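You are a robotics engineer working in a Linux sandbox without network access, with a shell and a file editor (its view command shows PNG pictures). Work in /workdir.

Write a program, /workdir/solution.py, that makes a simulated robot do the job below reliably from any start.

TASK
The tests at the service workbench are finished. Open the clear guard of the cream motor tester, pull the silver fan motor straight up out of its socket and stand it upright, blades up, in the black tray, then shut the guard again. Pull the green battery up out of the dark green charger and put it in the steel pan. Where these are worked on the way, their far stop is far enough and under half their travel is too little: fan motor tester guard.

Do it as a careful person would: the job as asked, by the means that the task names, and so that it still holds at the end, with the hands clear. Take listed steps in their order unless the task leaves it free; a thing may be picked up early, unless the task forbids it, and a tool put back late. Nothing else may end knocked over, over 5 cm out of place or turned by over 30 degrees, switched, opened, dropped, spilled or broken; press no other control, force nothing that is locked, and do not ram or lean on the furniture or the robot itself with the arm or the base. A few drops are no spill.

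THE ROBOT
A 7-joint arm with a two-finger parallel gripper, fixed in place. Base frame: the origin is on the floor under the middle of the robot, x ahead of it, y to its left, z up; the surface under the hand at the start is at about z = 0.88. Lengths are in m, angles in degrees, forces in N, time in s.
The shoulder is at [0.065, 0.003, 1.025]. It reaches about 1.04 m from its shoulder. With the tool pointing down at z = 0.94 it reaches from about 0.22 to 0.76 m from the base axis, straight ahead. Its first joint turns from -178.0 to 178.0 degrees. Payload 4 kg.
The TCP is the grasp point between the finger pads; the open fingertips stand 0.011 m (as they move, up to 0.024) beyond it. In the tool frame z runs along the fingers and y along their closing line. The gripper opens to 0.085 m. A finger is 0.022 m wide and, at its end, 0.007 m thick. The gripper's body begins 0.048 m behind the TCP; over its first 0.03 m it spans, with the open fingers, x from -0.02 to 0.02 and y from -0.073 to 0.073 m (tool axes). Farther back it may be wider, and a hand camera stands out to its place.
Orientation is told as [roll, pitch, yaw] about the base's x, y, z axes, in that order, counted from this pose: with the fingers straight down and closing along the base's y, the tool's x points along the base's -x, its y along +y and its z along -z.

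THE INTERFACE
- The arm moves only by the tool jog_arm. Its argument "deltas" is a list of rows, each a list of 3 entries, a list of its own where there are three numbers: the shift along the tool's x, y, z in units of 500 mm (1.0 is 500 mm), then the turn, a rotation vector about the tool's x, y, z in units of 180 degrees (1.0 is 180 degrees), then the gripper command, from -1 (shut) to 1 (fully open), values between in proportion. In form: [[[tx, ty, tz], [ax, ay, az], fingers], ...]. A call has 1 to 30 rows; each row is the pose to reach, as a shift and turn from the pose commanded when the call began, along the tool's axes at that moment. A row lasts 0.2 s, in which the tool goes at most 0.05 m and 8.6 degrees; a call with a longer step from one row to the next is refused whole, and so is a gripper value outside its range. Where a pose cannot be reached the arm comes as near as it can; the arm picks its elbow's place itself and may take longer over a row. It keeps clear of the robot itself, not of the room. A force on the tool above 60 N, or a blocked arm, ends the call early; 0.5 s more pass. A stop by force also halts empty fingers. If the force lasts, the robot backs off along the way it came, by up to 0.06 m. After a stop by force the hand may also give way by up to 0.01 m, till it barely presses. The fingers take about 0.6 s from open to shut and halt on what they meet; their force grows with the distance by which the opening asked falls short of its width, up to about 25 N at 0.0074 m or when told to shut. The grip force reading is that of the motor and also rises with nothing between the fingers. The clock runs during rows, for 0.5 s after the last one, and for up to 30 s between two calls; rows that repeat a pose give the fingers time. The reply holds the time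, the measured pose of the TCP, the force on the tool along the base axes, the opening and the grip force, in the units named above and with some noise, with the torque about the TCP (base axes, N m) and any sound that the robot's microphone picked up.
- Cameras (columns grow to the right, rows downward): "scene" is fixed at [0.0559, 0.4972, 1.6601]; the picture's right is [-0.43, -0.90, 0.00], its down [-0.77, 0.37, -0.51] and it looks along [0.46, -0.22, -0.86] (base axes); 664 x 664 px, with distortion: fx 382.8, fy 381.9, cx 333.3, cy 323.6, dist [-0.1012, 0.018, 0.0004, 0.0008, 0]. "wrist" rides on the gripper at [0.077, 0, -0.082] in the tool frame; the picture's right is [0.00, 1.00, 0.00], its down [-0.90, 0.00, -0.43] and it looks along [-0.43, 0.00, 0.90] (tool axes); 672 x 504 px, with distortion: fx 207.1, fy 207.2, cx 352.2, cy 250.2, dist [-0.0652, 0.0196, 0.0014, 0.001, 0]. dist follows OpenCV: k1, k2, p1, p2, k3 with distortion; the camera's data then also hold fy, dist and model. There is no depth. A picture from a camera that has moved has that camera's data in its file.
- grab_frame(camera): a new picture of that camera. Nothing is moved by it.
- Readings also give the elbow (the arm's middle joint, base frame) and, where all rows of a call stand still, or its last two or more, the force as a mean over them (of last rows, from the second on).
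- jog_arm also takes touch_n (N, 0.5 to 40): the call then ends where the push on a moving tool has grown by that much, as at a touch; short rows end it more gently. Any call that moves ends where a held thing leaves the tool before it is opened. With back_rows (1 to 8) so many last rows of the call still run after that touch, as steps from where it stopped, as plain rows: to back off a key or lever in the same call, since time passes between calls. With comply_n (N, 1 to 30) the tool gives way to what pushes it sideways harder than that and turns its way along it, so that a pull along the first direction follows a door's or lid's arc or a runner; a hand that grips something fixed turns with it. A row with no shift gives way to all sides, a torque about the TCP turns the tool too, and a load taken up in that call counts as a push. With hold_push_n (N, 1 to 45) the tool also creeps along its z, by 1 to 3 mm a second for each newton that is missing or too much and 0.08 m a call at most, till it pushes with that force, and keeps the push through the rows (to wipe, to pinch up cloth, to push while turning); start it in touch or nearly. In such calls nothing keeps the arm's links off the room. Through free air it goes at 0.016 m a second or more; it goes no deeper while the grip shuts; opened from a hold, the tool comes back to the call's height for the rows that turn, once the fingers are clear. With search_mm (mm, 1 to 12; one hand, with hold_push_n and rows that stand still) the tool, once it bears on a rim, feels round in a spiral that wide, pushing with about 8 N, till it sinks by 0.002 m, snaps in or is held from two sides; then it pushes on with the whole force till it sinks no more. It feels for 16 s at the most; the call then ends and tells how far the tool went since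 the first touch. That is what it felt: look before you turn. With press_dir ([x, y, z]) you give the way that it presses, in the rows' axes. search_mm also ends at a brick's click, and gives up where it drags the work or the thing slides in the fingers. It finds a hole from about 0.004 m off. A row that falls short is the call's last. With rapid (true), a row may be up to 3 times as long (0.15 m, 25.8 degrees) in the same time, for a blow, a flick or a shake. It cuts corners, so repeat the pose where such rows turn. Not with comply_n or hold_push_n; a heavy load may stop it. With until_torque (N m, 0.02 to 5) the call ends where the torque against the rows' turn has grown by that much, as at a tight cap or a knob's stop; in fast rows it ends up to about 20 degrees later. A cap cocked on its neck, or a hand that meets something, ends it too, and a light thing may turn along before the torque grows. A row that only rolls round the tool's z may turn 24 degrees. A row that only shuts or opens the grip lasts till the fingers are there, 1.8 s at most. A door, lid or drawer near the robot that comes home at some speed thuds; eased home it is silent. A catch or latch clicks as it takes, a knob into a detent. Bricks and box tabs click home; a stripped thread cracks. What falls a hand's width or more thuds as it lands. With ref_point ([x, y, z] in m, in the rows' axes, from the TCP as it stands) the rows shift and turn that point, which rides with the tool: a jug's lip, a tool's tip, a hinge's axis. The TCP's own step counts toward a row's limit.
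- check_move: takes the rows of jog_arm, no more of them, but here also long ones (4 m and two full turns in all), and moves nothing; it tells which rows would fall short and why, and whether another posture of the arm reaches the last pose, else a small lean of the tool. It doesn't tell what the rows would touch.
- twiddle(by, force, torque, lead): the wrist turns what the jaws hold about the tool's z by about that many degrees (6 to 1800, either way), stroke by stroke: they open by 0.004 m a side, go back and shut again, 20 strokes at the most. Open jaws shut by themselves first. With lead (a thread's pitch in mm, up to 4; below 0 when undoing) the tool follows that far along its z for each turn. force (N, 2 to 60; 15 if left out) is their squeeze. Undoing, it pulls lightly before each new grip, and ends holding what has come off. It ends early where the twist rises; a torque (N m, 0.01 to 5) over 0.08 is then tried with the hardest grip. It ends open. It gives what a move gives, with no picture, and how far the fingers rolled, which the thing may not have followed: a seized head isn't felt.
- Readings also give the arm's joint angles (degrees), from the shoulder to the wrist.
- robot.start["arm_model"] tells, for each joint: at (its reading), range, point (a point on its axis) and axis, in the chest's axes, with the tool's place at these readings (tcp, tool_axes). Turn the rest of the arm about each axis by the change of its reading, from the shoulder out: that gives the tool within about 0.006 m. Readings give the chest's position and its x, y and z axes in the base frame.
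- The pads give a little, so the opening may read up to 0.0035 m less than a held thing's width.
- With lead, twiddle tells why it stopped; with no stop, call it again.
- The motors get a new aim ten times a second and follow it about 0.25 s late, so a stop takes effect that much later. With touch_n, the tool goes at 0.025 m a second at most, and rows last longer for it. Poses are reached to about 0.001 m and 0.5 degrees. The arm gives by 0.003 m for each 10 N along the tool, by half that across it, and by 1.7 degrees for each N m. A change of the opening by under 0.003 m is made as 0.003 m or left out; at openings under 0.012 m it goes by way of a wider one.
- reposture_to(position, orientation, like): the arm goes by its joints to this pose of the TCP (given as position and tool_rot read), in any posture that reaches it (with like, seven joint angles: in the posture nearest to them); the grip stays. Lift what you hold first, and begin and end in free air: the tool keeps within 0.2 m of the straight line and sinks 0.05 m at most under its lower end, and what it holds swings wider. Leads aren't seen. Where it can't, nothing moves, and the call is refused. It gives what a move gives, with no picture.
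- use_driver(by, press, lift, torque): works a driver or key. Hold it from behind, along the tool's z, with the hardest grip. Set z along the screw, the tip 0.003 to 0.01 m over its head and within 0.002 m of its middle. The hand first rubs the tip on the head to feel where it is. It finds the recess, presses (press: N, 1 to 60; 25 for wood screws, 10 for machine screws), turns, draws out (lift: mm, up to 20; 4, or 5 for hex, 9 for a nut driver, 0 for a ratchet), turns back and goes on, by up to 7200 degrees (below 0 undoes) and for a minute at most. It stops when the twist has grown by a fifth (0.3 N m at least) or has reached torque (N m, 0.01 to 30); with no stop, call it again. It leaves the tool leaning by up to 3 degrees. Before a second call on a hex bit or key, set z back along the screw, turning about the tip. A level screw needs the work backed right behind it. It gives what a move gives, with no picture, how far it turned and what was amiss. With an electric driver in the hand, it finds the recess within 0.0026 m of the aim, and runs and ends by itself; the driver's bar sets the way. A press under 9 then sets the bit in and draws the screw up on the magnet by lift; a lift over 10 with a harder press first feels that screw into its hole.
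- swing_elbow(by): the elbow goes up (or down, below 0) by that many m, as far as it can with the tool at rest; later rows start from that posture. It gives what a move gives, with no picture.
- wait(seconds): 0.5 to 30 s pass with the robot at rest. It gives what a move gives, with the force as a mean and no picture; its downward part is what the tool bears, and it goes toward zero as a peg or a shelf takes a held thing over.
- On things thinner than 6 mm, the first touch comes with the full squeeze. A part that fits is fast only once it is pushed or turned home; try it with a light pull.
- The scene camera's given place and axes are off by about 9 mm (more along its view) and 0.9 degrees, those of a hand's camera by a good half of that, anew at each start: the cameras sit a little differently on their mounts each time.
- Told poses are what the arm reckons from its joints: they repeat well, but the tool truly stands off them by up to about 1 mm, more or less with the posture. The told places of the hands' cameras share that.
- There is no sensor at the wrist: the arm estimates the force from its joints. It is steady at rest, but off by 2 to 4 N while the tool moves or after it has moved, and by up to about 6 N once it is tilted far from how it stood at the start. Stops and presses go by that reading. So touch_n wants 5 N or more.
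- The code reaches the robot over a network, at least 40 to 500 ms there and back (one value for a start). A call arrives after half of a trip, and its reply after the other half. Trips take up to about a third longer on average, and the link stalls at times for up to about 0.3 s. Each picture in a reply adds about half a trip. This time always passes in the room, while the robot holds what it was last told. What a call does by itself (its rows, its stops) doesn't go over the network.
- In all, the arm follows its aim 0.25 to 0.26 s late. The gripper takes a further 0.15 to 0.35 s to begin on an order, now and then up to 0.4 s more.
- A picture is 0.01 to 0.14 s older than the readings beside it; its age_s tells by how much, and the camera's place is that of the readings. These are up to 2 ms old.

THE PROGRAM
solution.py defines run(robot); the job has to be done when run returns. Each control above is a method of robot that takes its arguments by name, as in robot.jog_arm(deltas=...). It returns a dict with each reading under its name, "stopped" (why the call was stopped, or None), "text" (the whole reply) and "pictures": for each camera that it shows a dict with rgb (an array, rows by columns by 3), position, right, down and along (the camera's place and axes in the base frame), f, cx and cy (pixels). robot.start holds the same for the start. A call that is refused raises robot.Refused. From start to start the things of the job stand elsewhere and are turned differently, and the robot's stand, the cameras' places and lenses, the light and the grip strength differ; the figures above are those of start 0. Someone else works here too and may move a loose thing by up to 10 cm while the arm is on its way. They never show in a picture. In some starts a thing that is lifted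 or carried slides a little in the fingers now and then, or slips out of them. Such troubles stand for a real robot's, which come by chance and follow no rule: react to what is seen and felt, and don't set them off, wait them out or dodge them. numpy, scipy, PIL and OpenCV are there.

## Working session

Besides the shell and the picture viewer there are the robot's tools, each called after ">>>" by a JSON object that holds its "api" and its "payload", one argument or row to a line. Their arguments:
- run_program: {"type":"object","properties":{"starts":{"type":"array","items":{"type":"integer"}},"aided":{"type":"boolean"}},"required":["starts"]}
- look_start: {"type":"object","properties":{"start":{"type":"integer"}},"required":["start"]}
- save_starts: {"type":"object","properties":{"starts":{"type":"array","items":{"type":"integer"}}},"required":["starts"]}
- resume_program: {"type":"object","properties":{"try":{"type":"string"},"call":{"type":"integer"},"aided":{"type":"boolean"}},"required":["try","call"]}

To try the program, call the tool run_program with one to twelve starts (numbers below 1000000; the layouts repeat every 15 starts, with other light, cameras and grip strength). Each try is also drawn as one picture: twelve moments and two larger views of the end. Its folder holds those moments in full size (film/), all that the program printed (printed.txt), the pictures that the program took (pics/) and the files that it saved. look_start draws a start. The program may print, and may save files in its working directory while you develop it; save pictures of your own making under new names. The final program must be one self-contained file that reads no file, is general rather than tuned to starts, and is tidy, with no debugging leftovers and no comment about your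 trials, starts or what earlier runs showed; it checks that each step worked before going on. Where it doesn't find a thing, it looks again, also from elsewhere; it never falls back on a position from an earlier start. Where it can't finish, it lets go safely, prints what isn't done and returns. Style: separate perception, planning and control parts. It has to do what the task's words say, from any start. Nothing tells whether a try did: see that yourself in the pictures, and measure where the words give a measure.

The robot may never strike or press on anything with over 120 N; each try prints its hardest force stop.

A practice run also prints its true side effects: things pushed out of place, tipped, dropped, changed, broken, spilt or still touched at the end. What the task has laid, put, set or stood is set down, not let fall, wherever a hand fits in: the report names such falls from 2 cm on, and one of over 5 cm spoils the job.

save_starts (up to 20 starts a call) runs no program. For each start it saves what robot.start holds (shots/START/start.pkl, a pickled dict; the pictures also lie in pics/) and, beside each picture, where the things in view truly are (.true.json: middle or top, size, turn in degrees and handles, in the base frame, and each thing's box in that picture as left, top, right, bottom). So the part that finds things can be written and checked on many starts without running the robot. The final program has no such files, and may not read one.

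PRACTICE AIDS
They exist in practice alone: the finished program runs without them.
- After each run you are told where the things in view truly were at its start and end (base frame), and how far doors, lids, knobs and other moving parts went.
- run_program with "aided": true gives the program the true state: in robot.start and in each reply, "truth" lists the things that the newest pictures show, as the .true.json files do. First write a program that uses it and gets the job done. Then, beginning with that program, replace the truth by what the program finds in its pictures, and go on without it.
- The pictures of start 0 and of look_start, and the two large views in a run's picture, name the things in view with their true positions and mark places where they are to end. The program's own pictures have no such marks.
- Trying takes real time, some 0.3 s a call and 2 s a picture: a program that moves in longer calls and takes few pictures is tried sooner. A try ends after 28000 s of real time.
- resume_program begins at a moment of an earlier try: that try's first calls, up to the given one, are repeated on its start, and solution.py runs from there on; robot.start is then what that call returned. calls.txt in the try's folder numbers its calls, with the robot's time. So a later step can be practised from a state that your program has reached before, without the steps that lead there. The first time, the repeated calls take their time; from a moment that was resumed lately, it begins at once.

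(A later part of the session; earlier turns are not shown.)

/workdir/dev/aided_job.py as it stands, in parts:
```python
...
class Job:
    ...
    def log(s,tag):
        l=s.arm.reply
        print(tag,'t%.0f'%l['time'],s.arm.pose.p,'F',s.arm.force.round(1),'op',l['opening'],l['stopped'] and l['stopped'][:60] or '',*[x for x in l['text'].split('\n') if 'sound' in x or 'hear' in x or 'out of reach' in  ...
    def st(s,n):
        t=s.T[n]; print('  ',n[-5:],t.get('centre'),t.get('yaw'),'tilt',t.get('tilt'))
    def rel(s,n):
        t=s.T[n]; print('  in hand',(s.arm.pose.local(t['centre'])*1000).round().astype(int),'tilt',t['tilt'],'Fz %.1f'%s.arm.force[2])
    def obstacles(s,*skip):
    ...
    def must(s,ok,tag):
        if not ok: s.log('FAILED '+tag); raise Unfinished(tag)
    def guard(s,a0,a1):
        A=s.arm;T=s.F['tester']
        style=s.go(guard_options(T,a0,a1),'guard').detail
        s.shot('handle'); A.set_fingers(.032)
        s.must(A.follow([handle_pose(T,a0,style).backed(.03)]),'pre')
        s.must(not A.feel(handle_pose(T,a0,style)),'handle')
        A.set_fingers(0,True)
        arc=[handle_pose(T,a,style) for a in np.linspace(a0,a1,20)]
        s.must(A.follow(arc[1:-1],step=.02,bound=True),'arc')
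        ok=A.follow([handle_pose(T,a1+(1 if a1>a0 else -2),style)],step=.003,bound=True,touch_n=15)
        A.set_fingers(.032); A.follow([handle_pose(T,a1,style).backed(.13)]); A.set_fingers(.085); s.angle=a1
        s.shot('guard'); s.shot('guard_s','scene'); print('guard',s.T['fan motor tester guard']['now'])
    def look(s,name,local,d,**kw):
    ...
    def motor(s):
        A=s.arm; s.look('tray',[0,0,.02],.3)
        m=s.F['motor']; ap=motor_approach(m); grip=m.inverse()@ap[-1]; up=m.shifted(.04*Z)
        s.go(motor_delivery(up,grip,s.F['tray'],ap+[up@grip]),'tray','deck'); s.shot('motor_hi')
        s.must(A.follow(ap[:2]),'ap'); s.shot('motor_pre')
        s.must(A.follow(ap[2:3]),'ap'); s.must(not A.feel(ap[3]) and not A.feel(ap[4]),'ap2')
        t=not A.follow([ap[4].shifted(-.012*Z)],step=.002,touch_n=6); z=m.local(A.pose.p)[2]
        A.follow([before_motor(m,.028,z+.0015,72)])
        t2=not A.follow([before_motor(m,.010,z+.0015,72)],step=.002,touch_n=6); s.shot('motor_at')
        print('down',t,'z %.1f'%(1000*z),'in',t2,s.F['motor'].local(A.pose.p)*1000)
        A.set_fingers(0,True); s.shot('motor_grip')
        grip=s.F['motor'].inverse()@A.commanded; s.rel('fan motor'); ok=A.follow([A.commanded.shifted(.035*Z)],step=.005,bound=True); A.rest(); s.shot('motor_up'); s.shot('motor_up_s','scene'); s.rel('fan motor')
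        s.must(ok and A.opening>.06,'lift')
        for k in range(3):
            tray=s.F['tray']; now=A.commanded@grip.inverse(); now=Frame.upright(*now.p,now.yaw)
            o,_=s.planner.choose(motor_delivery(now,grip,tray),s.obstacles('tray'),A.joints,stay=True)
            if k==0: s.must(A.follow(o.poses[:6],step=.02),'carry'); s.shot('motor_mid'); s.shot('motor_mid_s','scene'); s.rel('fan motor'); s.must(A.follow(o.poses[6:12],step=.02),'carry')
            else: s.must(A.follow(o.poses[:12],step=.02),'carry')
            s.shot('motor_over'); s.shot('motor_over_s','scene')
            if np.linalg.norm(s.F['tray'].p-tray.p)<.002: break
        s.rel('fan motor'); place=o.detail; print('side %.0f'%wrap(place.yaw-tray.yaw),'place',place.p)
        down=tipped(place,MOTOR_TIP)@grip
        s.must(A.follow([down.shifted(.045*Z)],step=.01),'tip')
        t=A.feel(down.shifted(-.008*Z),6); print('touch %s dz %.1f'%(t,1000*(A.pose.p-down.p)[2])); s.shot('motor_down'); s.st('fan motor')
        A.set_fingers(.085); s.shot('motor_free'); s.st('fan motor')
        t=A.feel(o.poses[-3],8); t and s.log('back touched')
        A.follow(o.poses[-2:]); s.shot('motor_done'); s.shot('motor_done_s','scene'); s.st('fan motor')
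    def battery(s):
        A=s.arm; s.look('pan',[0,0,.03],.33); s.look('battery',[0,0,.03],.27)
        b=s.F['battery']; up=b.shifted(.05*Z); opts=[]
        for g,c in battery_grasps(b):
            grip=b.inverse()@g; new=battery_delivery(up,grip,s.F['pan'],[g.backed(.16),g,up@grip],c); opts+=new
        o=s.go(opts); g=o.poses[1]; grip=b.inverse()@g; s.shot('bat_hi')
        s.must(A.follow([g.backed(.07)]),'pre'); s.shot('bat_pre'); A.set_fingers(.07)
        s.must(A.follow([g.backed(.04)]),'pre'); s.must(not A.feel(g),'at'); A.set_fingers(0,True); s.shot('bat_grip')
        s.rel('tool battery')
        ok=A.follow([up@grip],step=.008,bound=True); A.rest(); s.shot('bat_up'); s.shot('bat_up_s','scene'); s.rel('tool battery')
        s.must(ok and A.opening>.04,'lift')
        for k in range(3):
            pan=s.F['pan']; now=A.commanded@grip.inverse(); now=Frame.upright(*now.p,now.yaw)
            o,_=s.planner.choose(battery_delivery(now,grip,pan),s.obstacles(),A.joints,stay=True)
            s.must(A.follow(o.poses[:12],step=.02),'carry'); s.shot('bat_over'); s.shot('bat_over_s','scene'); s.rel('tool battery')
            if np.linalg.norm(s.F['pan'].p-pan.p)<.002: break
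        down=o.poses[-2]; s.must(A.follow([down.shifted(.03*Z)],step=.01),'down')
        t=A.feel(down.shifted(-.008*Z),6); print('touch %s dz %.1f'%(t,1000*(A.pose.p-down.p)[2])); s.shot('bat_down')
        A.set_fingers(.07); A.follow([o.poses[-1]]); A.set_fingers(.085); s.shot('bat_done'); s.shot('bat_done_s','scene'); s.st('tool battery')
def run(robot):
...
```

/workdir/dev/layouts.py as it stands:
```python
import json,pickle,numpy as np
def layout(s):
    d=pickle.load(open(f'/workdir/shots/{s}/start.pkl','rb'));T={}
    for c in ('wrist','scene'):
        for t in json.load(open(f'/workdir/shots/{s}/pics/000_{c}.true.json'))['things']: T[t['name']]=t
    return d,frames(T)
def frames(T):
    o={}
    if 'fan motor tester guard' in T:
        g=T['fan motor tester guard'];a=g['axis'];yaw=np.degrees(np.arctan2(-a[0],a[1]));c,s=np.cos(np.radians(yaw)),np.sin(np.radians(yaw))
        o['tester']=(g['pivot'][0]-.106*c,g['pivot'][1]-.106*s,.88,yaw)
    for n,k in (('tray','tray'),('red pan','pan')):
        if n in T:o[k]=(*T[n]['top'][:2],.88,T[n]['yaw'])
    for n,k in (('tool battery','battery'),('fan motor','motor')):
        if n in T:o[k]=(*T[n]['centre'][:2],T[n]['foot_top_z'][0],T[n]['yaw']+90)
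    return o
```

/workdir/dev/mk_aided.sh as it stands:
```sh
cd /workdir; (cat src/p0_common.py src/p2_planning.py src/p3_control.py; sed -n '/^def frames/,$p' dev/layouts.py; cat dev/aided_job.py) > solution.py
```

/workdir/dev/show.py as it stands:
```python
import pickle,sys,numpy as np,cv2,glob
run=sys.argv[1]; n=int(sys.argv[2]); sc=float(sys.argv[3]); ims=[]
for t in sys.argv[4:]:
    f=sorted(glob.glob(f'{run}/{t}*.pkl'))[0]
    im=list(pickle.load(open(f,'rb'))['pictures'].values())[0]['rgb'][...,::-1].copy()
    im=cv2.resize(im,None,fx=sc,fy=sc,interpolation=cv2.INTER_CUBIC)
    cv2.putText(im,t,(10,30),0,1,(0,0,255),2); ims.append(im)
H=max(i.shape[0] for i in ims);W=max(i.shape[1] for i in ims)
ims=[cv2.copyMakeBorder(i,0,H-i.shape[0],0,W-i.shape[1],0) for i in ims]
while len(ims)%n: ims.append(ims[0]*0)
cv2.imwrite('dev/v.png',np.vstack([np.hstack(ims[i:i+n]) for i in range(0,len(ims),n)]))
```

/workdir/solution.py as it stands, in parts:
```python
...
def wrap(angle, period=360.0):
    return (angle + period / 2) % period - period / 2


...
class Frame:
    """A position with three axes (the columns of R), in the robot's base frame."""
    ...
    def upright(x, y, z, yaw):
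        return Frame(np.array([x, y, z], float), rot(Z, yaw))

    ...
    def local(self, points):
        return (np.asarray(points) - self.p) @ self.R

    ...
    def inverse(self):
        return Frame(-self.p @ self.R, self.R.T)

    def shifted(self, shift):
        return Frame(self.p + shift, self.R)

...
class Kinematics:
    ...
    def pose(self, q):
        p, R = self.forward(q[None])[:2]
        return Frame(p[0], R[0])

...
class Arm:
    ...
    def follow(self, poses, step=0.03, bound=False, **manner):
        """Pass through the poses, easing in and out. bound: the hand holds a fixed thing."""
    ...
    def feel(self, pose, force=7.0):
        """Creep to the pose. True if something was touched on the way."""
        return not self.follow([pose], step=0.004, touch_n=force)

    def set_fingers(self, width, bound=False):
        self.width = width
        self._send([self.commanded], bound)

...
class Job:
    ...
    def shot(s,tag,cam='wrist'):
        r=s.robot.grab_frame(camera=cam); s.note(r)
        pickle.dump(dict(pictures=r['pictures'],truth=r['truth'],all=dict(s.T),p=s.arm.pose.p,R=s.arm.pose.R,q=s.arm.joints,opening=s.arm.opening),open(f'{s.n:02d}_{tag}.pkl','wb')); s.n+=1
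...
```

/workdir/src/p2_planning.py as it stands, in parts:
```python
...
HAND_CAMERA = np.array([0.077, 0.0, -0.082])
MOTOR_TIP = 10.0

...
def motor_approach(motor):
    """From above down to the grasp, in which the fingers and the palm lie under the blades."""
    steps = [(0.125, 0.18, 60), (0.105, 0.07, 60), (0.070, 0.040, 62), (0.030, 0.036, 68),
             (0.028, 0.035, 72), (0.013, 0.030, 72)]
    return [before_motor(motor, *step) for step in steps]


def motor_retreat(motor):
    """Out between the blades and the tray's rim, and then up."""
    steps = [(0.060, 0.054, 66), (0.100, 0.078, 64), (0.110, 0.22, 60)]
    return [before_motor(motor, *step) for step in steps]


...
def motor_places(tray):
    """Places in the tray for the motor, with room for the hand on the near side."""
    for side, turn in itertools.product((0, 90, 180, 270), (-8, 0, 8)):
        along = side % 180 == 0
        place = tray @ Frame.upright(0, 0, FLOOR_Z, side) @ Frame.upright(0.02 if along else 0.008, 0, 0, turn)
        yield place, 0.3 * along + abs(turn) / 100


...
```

>>> {"api": "run_program", "payload": {
  "starts": [0,6,2],
  "aided": true
}}

```text
start 0: the program ran to its end; ended at 211 s after 105 calls; force stops 0; side effects: tray tipped; tray on the floor; tray was pushed out of place; picture: runs/015_start0/film.png
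truly, at the start (base frame, m): fan motor tester guard middle [0.57, 0.51, 1.0], turned to -0.0 degrees (shut 0.0, open 95.0); fan motor middle [0.575, 0.51, 0.959], turned -90.0 degrees; tray top [0.29, 0.352, 0.884], turned -90.0 degrees; tool battery middle [0.7, 0.155, 0.94], turned -90.0 degrees; red pan top [0.303, 0.131, 0.884], turned -94.0 degrees; drip pan middle [0.303, 0.131, 0.907], turned -94.0 degrees; temperature logger middle [0.315, -0.118, 0.891], turned -87.0 degrees; temperature logger middle [0.315, -0.178, 0.891], turned -87.0 degrees; battery charger power switch middle [0.655, 0.005, 0.921], turned to -7.0 degrees (shut -7.0, open 7.0); temperature logger middle [0.315, -0.238, 0.891], turned -85.0 degrees; deli tray middle [0.29, 0.352, 0.9], turned -90.0 degrees; fan motor tester power switch middle [0.405, 0.41, 0.936], turned to -7.0 degrees (shut -7.0, open 7.0); temperature logger middle [0.315, -0.298, 0.891], turned -92.0 degrees; logger reader read key middle [0.485, -0.315, 0.924], slid to -0.0 (shut 0.0, open 0.003)
truly, at the end (base frame, m): fan motor tester guard middle [0.57, 0.51, 1.0], turned to -0.0 degrees (shut 0.0, open 95.0); fan motor middle [0.226, 0.52, 0.909], turned 116.0 degrees; tool battery middle [0.304, 0.13, 0.909], turned -150.0 degrees; drip pan middle [0.303, 0.131, 0.907], turned -94.0 degrees; temperature logger middle [0.315, -0.118, 0.891], turned -87.0 degrees; fan motor tester power switch middle [0.405, 0.41, 0.936], turned to -7.0 degrees (shut -7.0, open 7.0); temperature logger middle [0.315, -0.178, 0.891], turned -87.0 degrees; fan motor tester test key middle [0.405, 0.47, 0.934], slid to -0.0 (shut 0.0, open 0.003); battery charger power switch middle [0.655, 0.005, 0.921], turned to -7.0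 degrees (shut -7.0, open 7.0); fan motor blades middle [0.226, 0.52, 0.946], turned to -55.1 degrees (shut 0.0, open 360.0); temperature logger middle [0.315, -0.238, 0.891], turned -85.0 degrees
truly, parts that move: fan motor tester guard turns from 0 (shut) to 95 (open) degrees: -0 at the start, -0 to 95 on the way, -0 at the end; battery charger power switch turns from -7 (shut) to 7 (open) degrees: -7 at the start, -7 to -7 on the way, -7 at the end; fan motor tester power switch turns from -7 (shut) to 7 (open) degrees: -7 at the start, -7 to -7 on the way, -7 at the end; logger reader read key slides from 0 (shut) to 3 (open) mm: -0 at the start, -0 to -0 on the way, -0 at the end; fan motor tester test key slides from 0 (shut) to 3 (open) mm: -0 at the start, -0 to -0 on the way, -0 at the end; fan motor blades turns from 0 (shut) to 360 (open) degrees: 0 at the start, -55.1 to 0.2 on the way, -55.1 at the end; flaring tool screw turns from 0 (shut) to 720 (open) degrees: 0 at the start, 0 to 0 on the way, 0 at the end; flaring tool clamp turns from 0 (shut) to 110 (open) degrees: -0 at the start, -0 to -0 on the way, -0 at the end
guard 95.0
safety 0.49
down False z 27.1 in False [-11.4   0.3  27.6]
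  in hand [ 5 -1 15] tilt 1 Fz -0.5
  in hand [ 5 -1 15] tilt 2 Fz -11.9
  in hand [ 7 -1 15] tilt 1 Fz -12.0
  in hand [ 6 -1 16] tilt 1 Fz -12.7
side 90 place [0.298 0.352 0.884]
touch True dz -0.1
   motor [0.305, 0.35, 0.919] -90.0 tilt 10
   motor [0.305, 0.35, 0.917] -88.0 tilt 6
   motor [0.188, 0.352, 1.08] -90.0 tilt 30
guard -0.0
MOVED tray [0.29  0.352 0.88 ] [-0.687  0.452  0.88 ] -38 t 163.2 tcp [0.204 0.131 1.15 ]
  in hand [-2  0 14] tilt 0 Fz -0.7
  in hand [-2  0 15] tilt 1 Fz -4.8
  in hand [-1  0 13] tilt 1 Fz -3.7
touch True dz 2.5
   ttery [0.304, 0.13, 0.909] -150.0 tilt 0

start 6: the program ran to its end; ended at 160 s after 106 calls; force stops 0; side effects: motor tipped; tray was pushed out of place; picture: runs/015_start6/film.png
truly, at the start (base frame, m): fan motor tester guard middle [0.622, -0.113, 1.0], turned to -0.0 degrees (shut 0.0, open 95.0); fan motor middle [0.626, -0.117, 0.959], turned -135.0 degrees; tray top [0.29, -0.137, 0.884], turned -179.0 degrees; tool battery middle [0.463, -0.456, 0.94], turned -135.0 degrees; red pan top [0.153, -0.39, 0.884], turned -72.0 degrees; fan motor tester power switch middle [0.435, -0.067, 0.936], turned to -7.0 degrees (shut -7.0, open 7.0); fan motor tester test key middle [0.477, -0.025, 0.934], slid to -0.0 (shut 0.0, open 0.003); deli tray middle [0.29, -0.137, 0.9], turned -179.0 degrees; fan motor blades middle [0.626, -0.117, 0.996], turned to 0.0 degrees (shut 0.0, open 360.0); flaring tool screw middle [0.689, 0.272, 1.023], turned to 0.0 degrees (shut 0.0, open 720.0)
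truly, at the end (base frame, m): fan motor tester guard middle [0.622, -0.113, 1.0], turned to -0.0 degrees (shut 0.0, open 95.0); fan motor middle [0.298, -0.065, 0.929], turned 178.0 degrees; tray top [0.287, -0.086, 0.884], turned 172.0 degrees; tool battery middle [0.154, -0.39, 0.909], turned -135.0 degrees; red pan top [0.153, -0.39, 0.884], turned -72.0 degrees; drip pan middle [0.153, -0.39, 0.907], turned -72.0 degrees; battery charger power switch middle [0.325, -0.53, 0.921], turned to -7.0 degrees (shut -7.0, open 7.0); temperature logger middle [-0.083, -0.458, 0.891], turned -132.0 degrees; logger reader read key middle [-0.021, -0.636, 0.924], slid to -0.0 (shut 0.0, open 0.003); fan motor blades middle [0.297, -0.099, 0.944], turned to -14.0 degrees (shut 0.0, open 360.0); temperature logger middle [-0.126, -0.501, 0.891], turned -132.0 degrees; deli tray middle [0.287, -0.086, 0.9], turned 172.0 degrees; logger reader print key middle [-0.059, -0.674, 0.924], slid to -0.0 (shut 0.0, open 0.003); temperature logger middle [-0.168, -0.543, 0.891], turned -130.0 degrees; logger reader power switch middle [-0.096, -0.71, 0.926], turned to -7.0 degrees (shut -7.0, open 7.0)
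truly, parts that move: fan motor tester guard turns from 0 (shut) to 95 (open) degrees: -0 at the start, -0 to 95 on the way, -0 at the end; fan motor tester power switch turns from -7 (shut) to 7 (open) degrees: -7 at the start, -7 to -7 on the way, -7 at the end; fan motor tester test key slides from 0 (shut) to 3 (open) mm: -0 at the start, -0 to -0 on the way, -0 at the end; fan motor blades turns from 0 (shut) to 360 (open) degrees: 0 at the start, -14 to 0.4 on the way, -14 at the end; flaring tool screw turns from 0 (shut) to 720 (open) degrees: 0 at the start, 0 to 0 on the way, 0 at the end; battery charger power switch turns from -7 (shut) to 7 (open) degrees: -7 at the start, -7 to -7 on the way, -7 at the end; flaring tool clamp turns from 0 (shut) to 110 (open) degrees: -0 at the start, -0 to -0 on the way, -0 at the end; flaring tool wing nut turns from 0 (shut) to 180 (open) degrees: 0 at the start, 0 to 0 on the way, 0 at the end
guard 95.0
safety 0.46
down True z 26.4 in False [-12.927   0.862  27.9  ]
  in hand [ 6  0 14] tilt 1 Fz 0.6
  in hand [ 6  1 14] tilt 0 Fz -6.4
  in hand [ 7  1 15] tilt 0 Fz -6.4
  in hand [ 4  1 15] tilt 2 Fz -6.7
side 82 place [ 0.29  -0.145  0.884]
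touch True dz 9.8
   motor [0.29, -0.151, 0.921] 173.0 tilt 14
   motor [0.289, -0.152, 0.92] 174.0 tilt 13
MOVED tray [ 0.29  -0.137  0.88 ] [ 0.287 -0.086  0.88 ] -9 t 92.2 tcp [ 0.303 -0.035  1.105]
   motor [0.298, -0.065, 0.929] 178.0 tilt 67
guard -0.0
  in hand [-3  0 13] tilt 0 Fz 1.9
  in hand [-2 -1 13] tilt 0 Fz -3.7
  in hand [-2  0 13] tilt 0 Fz -2.0
touch True dz 2.1
   ttery [0.154, -0.39, 0.909] -135.0 tilt 0

start 2: the program ran to its end; ended at 183 s after 103 calls; force stops 0; side effects: motor was dropped, not set down; fan motor was let fall 15 cm into its place; picture: runs/015_start2/film.png
truly, at the start (base frame, m): fan motor tester guard middle [0.46, -0.47, 1.0], turned to -0.0 degrees (shut 0.0, open 95.0); fan motor middle [0.46, -0.475, 0.959], turned -180.0 degrees; tray top [0.294, -0.179, 0.884], turned 106.0 degrees; tool battery middle [0.105, -0.6, 0.94], turned -180.0 degrees; red pan top [0.054, -0.337, 0.884], turned 149.0 degrees; deli tray middle [0.294, -0.179, 0.9], turned 106.0 degrees; fan motor tester power switch middle [0.36, -0.305, 0.936], turned to -7.0 degrees (shut -7.0, open 7.0); fan motor tester test key middle [0.42, -0.305, 0.934], slid to -0.0 (shut 0.0, open 0.003)
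truly, at the end (base frame, m): fan motor tester guard middle [0.46, -0.47, 1.0], turned to -0.0 degrees (shut 0.0, open 95.0); fan motor middle [0.166, -0.269, 0.909], turned -124.0 degrees; tray top [0.263, -0.176, 0.884], turned 132.0 degrees; tool battery middle [0.013, -0.357, 0.909], turned -180.0 degrees; red pan top [0.013, -0.356, 0.884], turned 151.0 degrees; drip pan middle [0.013, -0.356, 0.907], turned 151.0 degrees; fan motor blades middle [0.166, -0.269, 0.946], turned to 83.8 degrees (shut 0.0, open 360.0); battery charger power switch middle [-0.045, -0.555, 0.921], turned to -7.0 degrees (shut -7.0, open 7.0); temperature logger middle [-0.167, -0.215, 0.891], turned -177.0 degrees; temperature logger middle [-0.227, -0.215, 0.891], turned -177.0 degrees; deli tray middle [0.263, -0.176, 0.9], turned 132.0 degrees; fan motor tester power switch middle [0.36, -0.305, 0.936], turned to -7.0 degrees (shut -7.0, open 7.0); temperature logger middle [-0.292, -0.207, 0.891], turned -177.0 degrees; logger reader read key middle [-0.365, -0.385, 0.924], slid to -0.0 (shut 0.0, open 0.003); temperature logger middle [-0.347, -0.215, 0.891], turned 178.0 degrees
truly, parts that move: fan motor tester guard turns from 0 (shut) to 95 (open) degrees: -0 at the start, -0 to 95 on the way, -0 at the end; fan motor tester power switch turns from -7 (shut) to 7 (open) degrees: -7 at the start, -7 to -7 on the way, -7 at the end; fan motor tester test key slides from 0 (shut) to 3 (open) mm: -0 at the start, -0 to -0 on the way, -0 at the end; fan motor blades turns from 0 (shut) to 360 (open) degrees: 0 at the start, -2.6 to 83.8 on the way, 83.8 at the end; flaring tool screw turns from 0 (shut) to 720 (open) degrees: 0 at the start, 0 to 0 on the way, 0 at the end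; flaring tool clamp turns from 0 (shut) to 110 (open) degrees: -0 at the start, -0 to -0 on the way, -0 at the end; flaring tool wing nut turns from 0 (shut) to 180 (open) degrees: 0 at the start, 0 to 0 on the way, 0 at the end; battery charger power switch turns from -7 (shut) to 7 (open) degrees: -7 at the start, -7 to -7 on the way, -7 at the end
guard 95.0
safety 0.11
down False z 25.6 in False [-11.796  -0.306  25.7  ]
  in hand [ 8  1 14] tilt 1 Fz 0.8
  in hand [ 7  0 13] tilt 1 Fz -5.6
  in hand [ 7 -1 14] tilt 1 Fz -8.5
  in hand [ 7  0 15] tilt 1 Fz -9.0
side -82 place [ 0.302 -0.177  0.884]
touch True dz 0.2
   motor [0.307, -0.174, 0.919] -66.0 tilt 9
   motor [0.307, -0.174, 0.917] -66.0 tilt 6
   motor [0.209, -0.228, 0.95] -76.0 tilt 25
MOVED pan [ 0.054 -0.337  0.88 ] [ 0.013 -0.356  0.88 ] 2 t 114.8 tcp [ 0.433 -0.522  1.312]
MOVED tray [ 0.294 -0.179  0.88 ] [ 0.263 -0.176  0.88 ] 26 t 136.1 tcp [ 0.433 -0.239  1.076]
guard -0.0
  in hand [-2  1 13] tilt 0 Fz 3.0
  in hand [-3  0 12] tilt 0 Fz -2.2
  in hand [-2  0 12] tilt 0 Fz -1.6
touch True dz 1.5
   ttery [0.013, -0.357, 0.909] -180.0 tilt 0
```

```bash
cd /workdir && ls runs/015_start0 | tr '\n' ' '; python dev/show.py runs/015_start0 3 0.9 '*motor_grip' '*motor_over.' '*motor_down' '*motor_free' '*motor_done.' '*motor_done_s' 2>&1 | tail -1; python dev/show.py runs/015_start0 3 0.9 12 17 19 20 21 22
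```

```text
00_look_tester.pkl 01_look_s.pkl 02_look_tester.pkl 03_look_s.pkl 04_handle.pkl 05_guard.pkl 06_guard_s.pkl 07_look_tray.pkl 08_look_s.pkl 09_motor_hi.pkl 10_motor_pre.pkl 11_motor_at.pkl 12_motor_grip.pkl 13_motor_up.pkl 14_motor_up_s.pkl 15_motor_mid.pkl 16_motor_mid_s.pkl 17_motor_over.pkl 18_motor_over_s.pkl 19_motor_down.pkl 20_motor_free.pkl 21_motor_done.pkl 22_motor_done_s.pkl 23_handle.pkl 24_guard.pkl 25_guard_s.pkl 26_look_pan.pkl 27_look_s.pkl 28_look_battery.pkl 29_look_s.pkl 30_bat_hi.pkl 31_bat_pre.pkl 32_bat_grip.pkl 33_bat_up.pkl 34_bat_up_s.pkl 35_bat_over.pkl 36_bat_over_s.pkl 37_bat_down.pkl 38_bat_done.pkl 39_bat_done_s.pkl calls.txt film film.png pics printed.txt solution.py IndexError: list index out of range
```

View /workdir/dev/v.png

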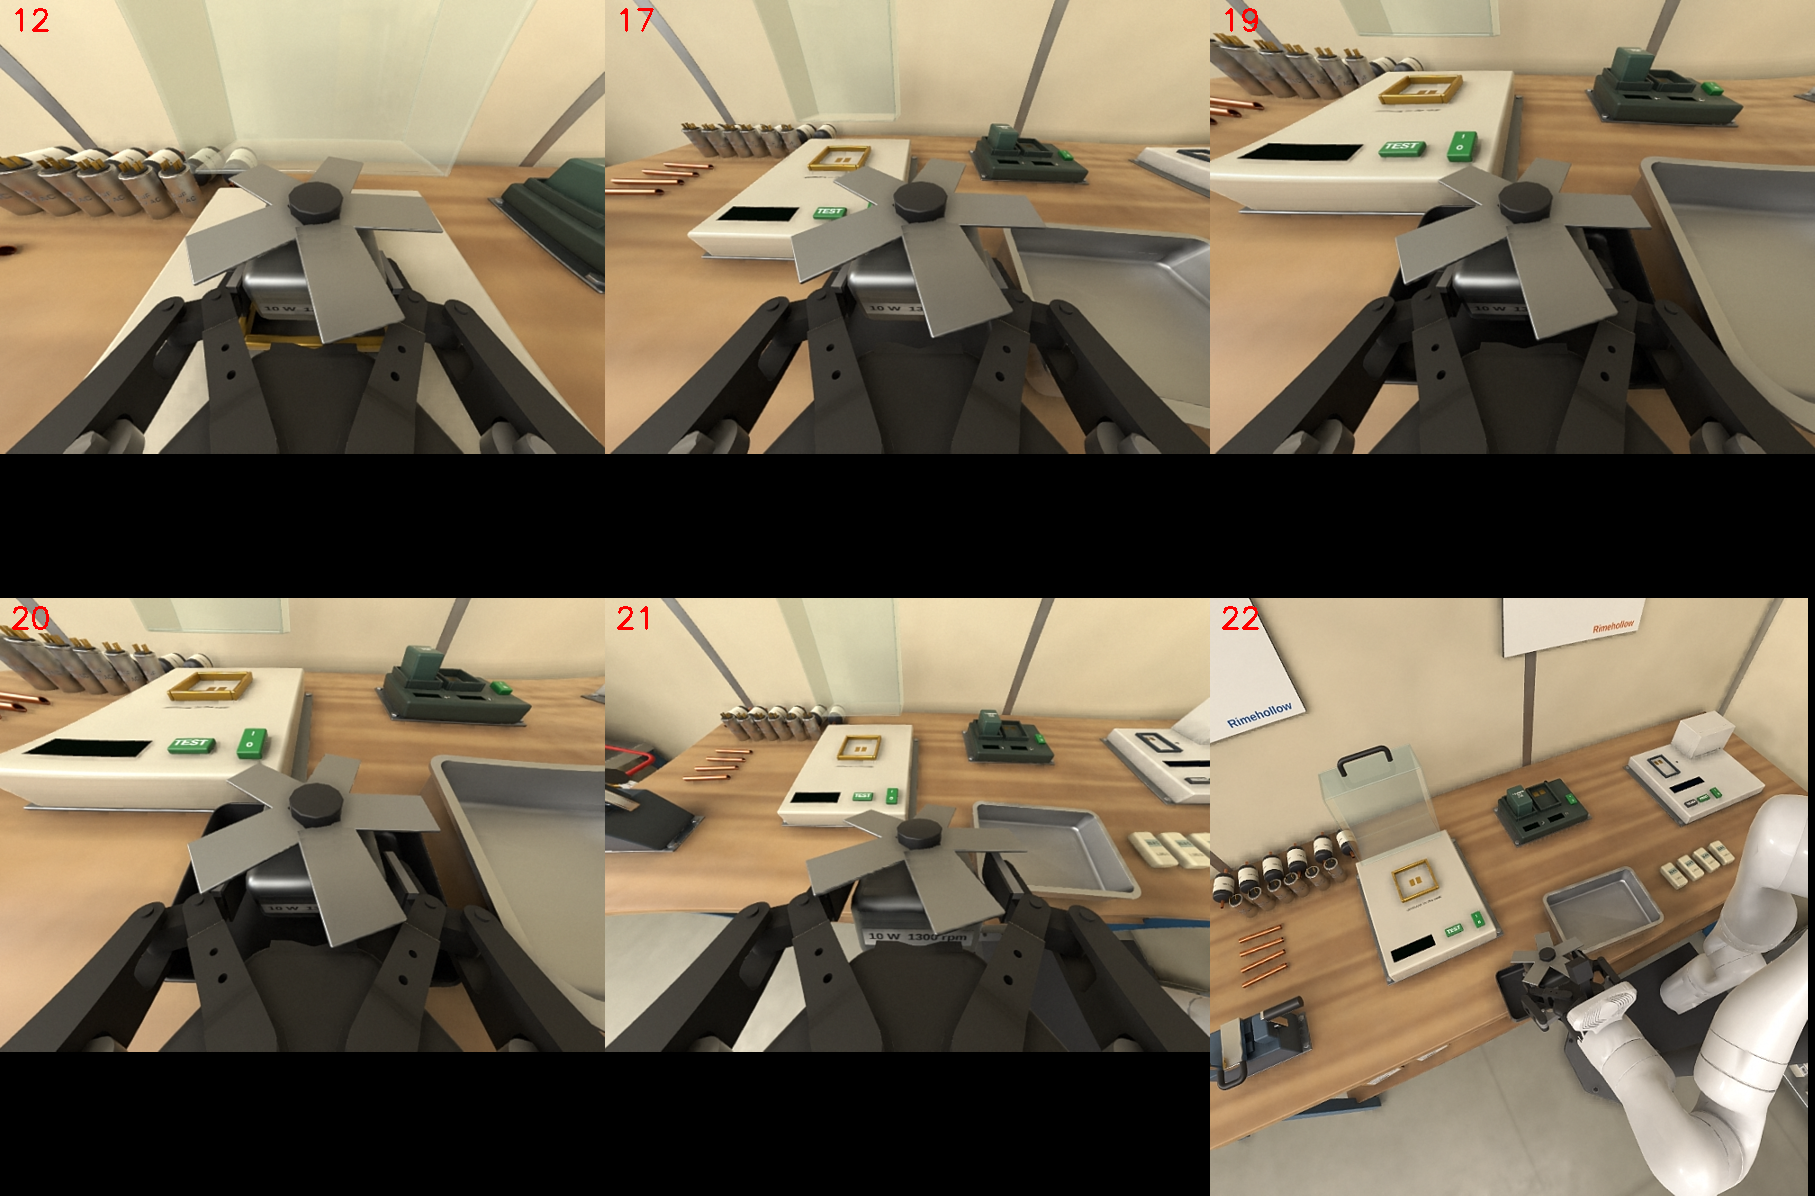

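```bash
cd /workdir && grep -n "" runs/015_start0/calls.txt | sed -n 44,60p | cut -d: -f2 | tr '\n' ';'; cat > dev/x1.py <<'E'
def run(robot):
    j=Job(robot); A=j.arm; j.shot('x'); j.shot('x','scene')
    tray=Frame.upright(.29,.352,.884,0)
    def rep(tag):
        j.shot('x'); t=j.T['fan motor']; l=tray.local(A.pose.p)*1000
        print(tag,'tcp x %.1f z %.1f'%(l[0],l[2]),'L %.0f'%np.degrees(np.arccos(-A.pose.R[2,2])),'motor',(tray.local(t['centre'])*1000).round(),t['yaw'],t['tilt'],'tray',j.T['deli tray']['centre'],'F',A.force.round(0))
    rep('start'); g=A.commanded
    for k in range(1,5): A.follow([g.shifted(-.003*k*Z)],step=.003); rep('down')
    g=g.shifted(-.003*Z); A.follow([g])
    for k in range(1,9): A.follow([g.shifted(-.005*k*X)],step=.005); rep('back')
E
sh dev/mk_aided.sh; cat dev/x1.py >> solution.py
```

```text
44 95.9 s grab_frame;45 99.2 s jog_arm;46 99.6 s grab_frame;47 100.3 s grab_frame;48 103.5 s jog_arm;49 104.0 s grab_frame;50 104.6 s grab_frame;51 106.7 s jog_arm;52 110.6 s jog_arm;53 111.0 s grab_frame;54 112.8 s jog_arm;55 113.3 s grab_frame;56 117.5 s jog_arm;57 120.0 s jog_arm;58 120.5 s grab_frame;59 121.2 s grab_frame;60 124.4 s reposture_to;
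```

>>> {"api": "resume_program", "payload": {
  "try": "015_start0",
  "call": 54,
  "aided": true
}}

```text
start 0: the program ran to its end; ended at 143 s after 29 calls; force stops 0; side effects: motor rotor is still touched; picture: runs/016_start0/film.png
truly, at the start (base frame, m): fan motor tester guard middle [0.57, 0.51, 1.0], turned to -0.0 degrees (shut 0.0, open 95.0); fan motor middle [0.575, 0.51, 0.959], turned -90.0 degrees; tray top [0.29, 0.352, 0.884], turned -90.0 degrees; tool battery middle [0.7, 0.155, 0.94], turned -90.0 degrees; red pan top [0.303, 0.131, 0.884], turned -94.0 degrees; drip pan middle [0.303, 0.131, 0.907], turned -94.0 degrees; temperature logger middle [0.315, -0.118, 0.891], turned -87.0 degrees; temperature logger middle [0.315, -0.178, 0.891], turned -87.0 degrees; battery charger power switch middle [0.655, 0.005, 0.921], turned to -7.0 degrees (shut -7.0, open 7.0); temperature logger middle [0.315, -0.238, 0.891], turned -85.0 degrees; deli tray middle [0.29, 0.352, 0.9], turned -90.0 degrees; fan motor tester power switch middle [0.405, 0.41, 0.936], turned to -7.0 degrees (shut -7.0, open 7.0); temperature logger middle [0.315, -0.298, 0.891], turned -92.0 degrees; logger reader read key middle [0.485, -0.315, 0.924], slid to -0.0 (shut 0.0, open 0.003)
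truly, at the end (base frame, m): fan motor tester guard middle [0.71, 0.51, 1.089], turned to 95.0 degrees (shut 0.0, open 95.0); fan motor middle [0.267, 0.351, 0.915], turned -93.0 degrees; tool battery middle [0.7, 0.155, 0.94], turned -90.0 degrees; red pan top [0.303, 0.131, 0.884], turned -94.0 degrees; deli tray middle [0.255, 0.354, 0.9], turned -91.0 degrees; fan motor blades middle [0.27, 0.351, 0.952], turned to 4.5 degrees (shut 0.0, open 360.0); fan motor tester power switch middle [0.405, 0.41, 0.936], turned to -7.0 degrees (shut -7.0, open 7.0); fan motor tester test key middle [0.405, 0.47, 0.934], slid to -0.0 (shut 0.0, open 0.003); drip pan middle [0.303, 0.131, 0.907], turned -94.0 degrees
truly, parts that move: fan motor tester guard turns from 0 (shut) to 95 (open) degrees: -0 at the start, -0 to 95 on the way, 95 at the end; battery charger power switch turns from -7 (shut) to 7 (open) degrees: -7 at the start, -7 to -7 on the way, -7 at the end; fan motor tester power switch turns from -7 (shut) to 7 (open) degrees: -7 at the start, -7 to -7 on the way, -7 at the end; logger reader read key slides from 0 (shut) to 3 (open) mm: -0 at the start, -0 to -0 on the way, -0 at the end; fan motor tester test key slides from 0 (shut) to 3 (open) mm: -0 at the start, -0 to -0 on the way, -0 at the end; fan motor blades turns from 0 (shut) to 360 (open) degrees: 0 at the start, -2.5 to 5 on the way, 4.5 at the end; flaring tool screw turns from 0 (shut) to 720 (open) degrees: 0 at the start, 0 to 0 on the way, 0 at the end; flaring tool clamp turns from 0 (shut) to 110 (open) degrees: -0 at the start, -0 to -0 on the way, -0 at the end
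start tcp x -2.0 z 36.0 L 63 motor [15. -2. 33.] -88.0 6 tray [0.29, 0.352, 0.9] F [ 2. -2. -8.]
down tcp x -2.5 z 33.2 L 63 motor [16. -2. 32.] -89.0 4 tray [0.29, 0.352, 0.9] F [-0. -0. -7.]
down tcp x -2.1 z 29.9 L 63 motor [17. -2. 30.] -90.0 2 tray [0.291, 0.352, 0.9] F [-2. -1. -7.]
down tcp x -1.7 z 27.9 L 63 motor [19. -2. 30.] -90.0 1 tray [0.292, 0.352, 0.9] F [-0. -1. -3.]
down tcp x -2.0 z 27.1 L 62 motor [19. -2. 30.] -90.0 1 tray [0.292, 0.352, 0.9] F [-2. -4.  6.]
back tcp x -6.7 z 33.2 L 63 motor [12. -2. 32.] -92.0 4 tray [0.29, 0.351, 0.9] F [ 0.  0. -8.]
back tcp x -12.0 z 32.8 L 63 motor [ 7. -1. 31.] -92.0 4 tray [0.285, 0.352, 0.9] F [ 1. -1. -9.]
MOVED tray [0.29  0.352 0.88 ] [0.281 0.351 0.88 ] 1 t 131.8 tcp [0.273 0.349 0.917]
back tcp x -16.8 z 32.8 L 63 motor [ 2. -2. 31.] -92.0 4 tray [0.281, 0.351, 0.9] F [ 2. -1. -8.]
MOVED tray [0.281 0.351 0.88 ] [0.275 0.352 0.88 ] -1 t 134.1 tcp [0.268 0.35  0.918]
back tcp x -22.3 z 33.6 L 63 motor [-3. -1. 32.] -92.0 5 tray [0.275, 0.352, 0.9] F [ 2. -1. -9.]
MOVED tray [0.275 0.352 0.88 ] [0.271 0.352 0.88 ] 0 t 136.1 tcp [0.263 0.349 0.916]
back tcp x -27.3 z 32.3 L 63 motor [-8. -2. 31.] -92.0 4 tray [0.271, 0.352, 0.9] F [ 0. -1. -8.]
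back tcp x -31.7 z 33.5 L 63 motor [-12.  -2.  32.] -92.0 5 tray [0.266, 0.352, 0.9] F [ 1. -0. -8.]
back tcp x -37.1 z 32.7 L 62 motor [-17.  -1.  31.] -93.0 4 tray [0.261, 0.353, 0.9] F [ 0.  0. -8.]
back tcp x -43.1 z 33.2 L 63 motor [-23.  -1.  31.] -93.0 4 tray [0.255, 0.354, 0.9] F [-1.  1. -8.]
```

```bash
cd /workdir && python - <<'E'
s=open('src/p2_planning.py').read()
s=s.replace('''    """From above down to the grasp, in which the fingers and the palm lie under the blades."""
    steps = [(0.125, 0.18, 60), (0.105, 0.07, 60), (0.070, 0.040, 62), (0.030, 0.036, 68),
             (0.028, 0.035, 72), (0.013, 0.030, 72)]''','''    """From above down to the grasp: the fingers under the blades, the palm just short of them."""
    steps = [(0.125, 0.18, 55), (0.105, 0.07, 60), (0.068, 0.037, 64), (0.0255, 0.032, 64)]''')
s=s.replace("steps = [(0.060, 0.054, 66), (0.100, 0.078, 64), (0.110, 0.22, 60)]","steps = [(0.070, 0.0565, 60), (0.105, 0.080, 58), (0.110, 0.22, 50)]")
s=s.replace("MOTOR_TIP = 10.0","MOTOR_TIP = 5.0").replace("0.02 if along else 0.008","0.02 if along else 0.004").replace("0.3 * along","0.5 * along")
open('src/p2_planning.py','w').write(s)
s=open('dev/aided_job.py').read()
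a=s.index("        s.must(A.follow(ap[2:3])"); b=s.index("        A.set_fingers(0,True); s.shot('motor_grip')")
s=s[:a]+'''        s.must(A.follow(ap[2:3]),'ap'); t=A.feel(ap[3]); t and s.log('touched going in')
'''+s[b:]
s=s.replace("grip=s.F['motor'].inverse()@A.commanded; s.rel('fan motor'); ok=A.follow([A.commanded.shifted(.035*Z)]","s.rel('fan motor'); ok=A.follow([A.commanded.shifted(.03*Z)]")
s=s.replace("up=m.shifted(.04*Z)","up=m.shifted(.03*Z)")
s=s.replace("        A.follow(o.poses[-2:]); s.shot('motor_done')","        A.follow(o.poses[-2:-1]); s.shot('motor_left'); A.follow(o.poses[-1:]); s.shot('motor_done')")
s=s.replace("print('  in hand',(s.arm.pose.local(t['centre'])*1000).round().astype(int),'tilt',t['tilt'],'Fz %.1f'%s.arm.force[2])","print((s.arm.pose.local(t['centre'])*1000).round().astype(int),t['tilt'],end='; ')")
s=s.replace("print('side %.0f'%wrap(place.yaw-tray.yaw),'place',place.p)","print('side %.0f'%wrap(place.yaw-tray.yaw),end=' ')")
s=s.replace("s.shot('motor_down'); s.st('fan motor')","s.shot('motor_down')").replace("print('guard',s.T['fan motor tester guard']['now'])","abs(s.T['fan motor tester guard']['now']-a1)>1 and print('GUARD',s.T['fan motor tester guard']['now'])")
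s=s.replace("s.shot('bat_done_s','scene'); s.st('tool battery')","s.shot('bat_done_s','scene')")
open('dev/aided_job.py','w').write(s)
E
sh dev/mk_aided.sh; python -m py_compile solution.py
```

```text
(no output)
```

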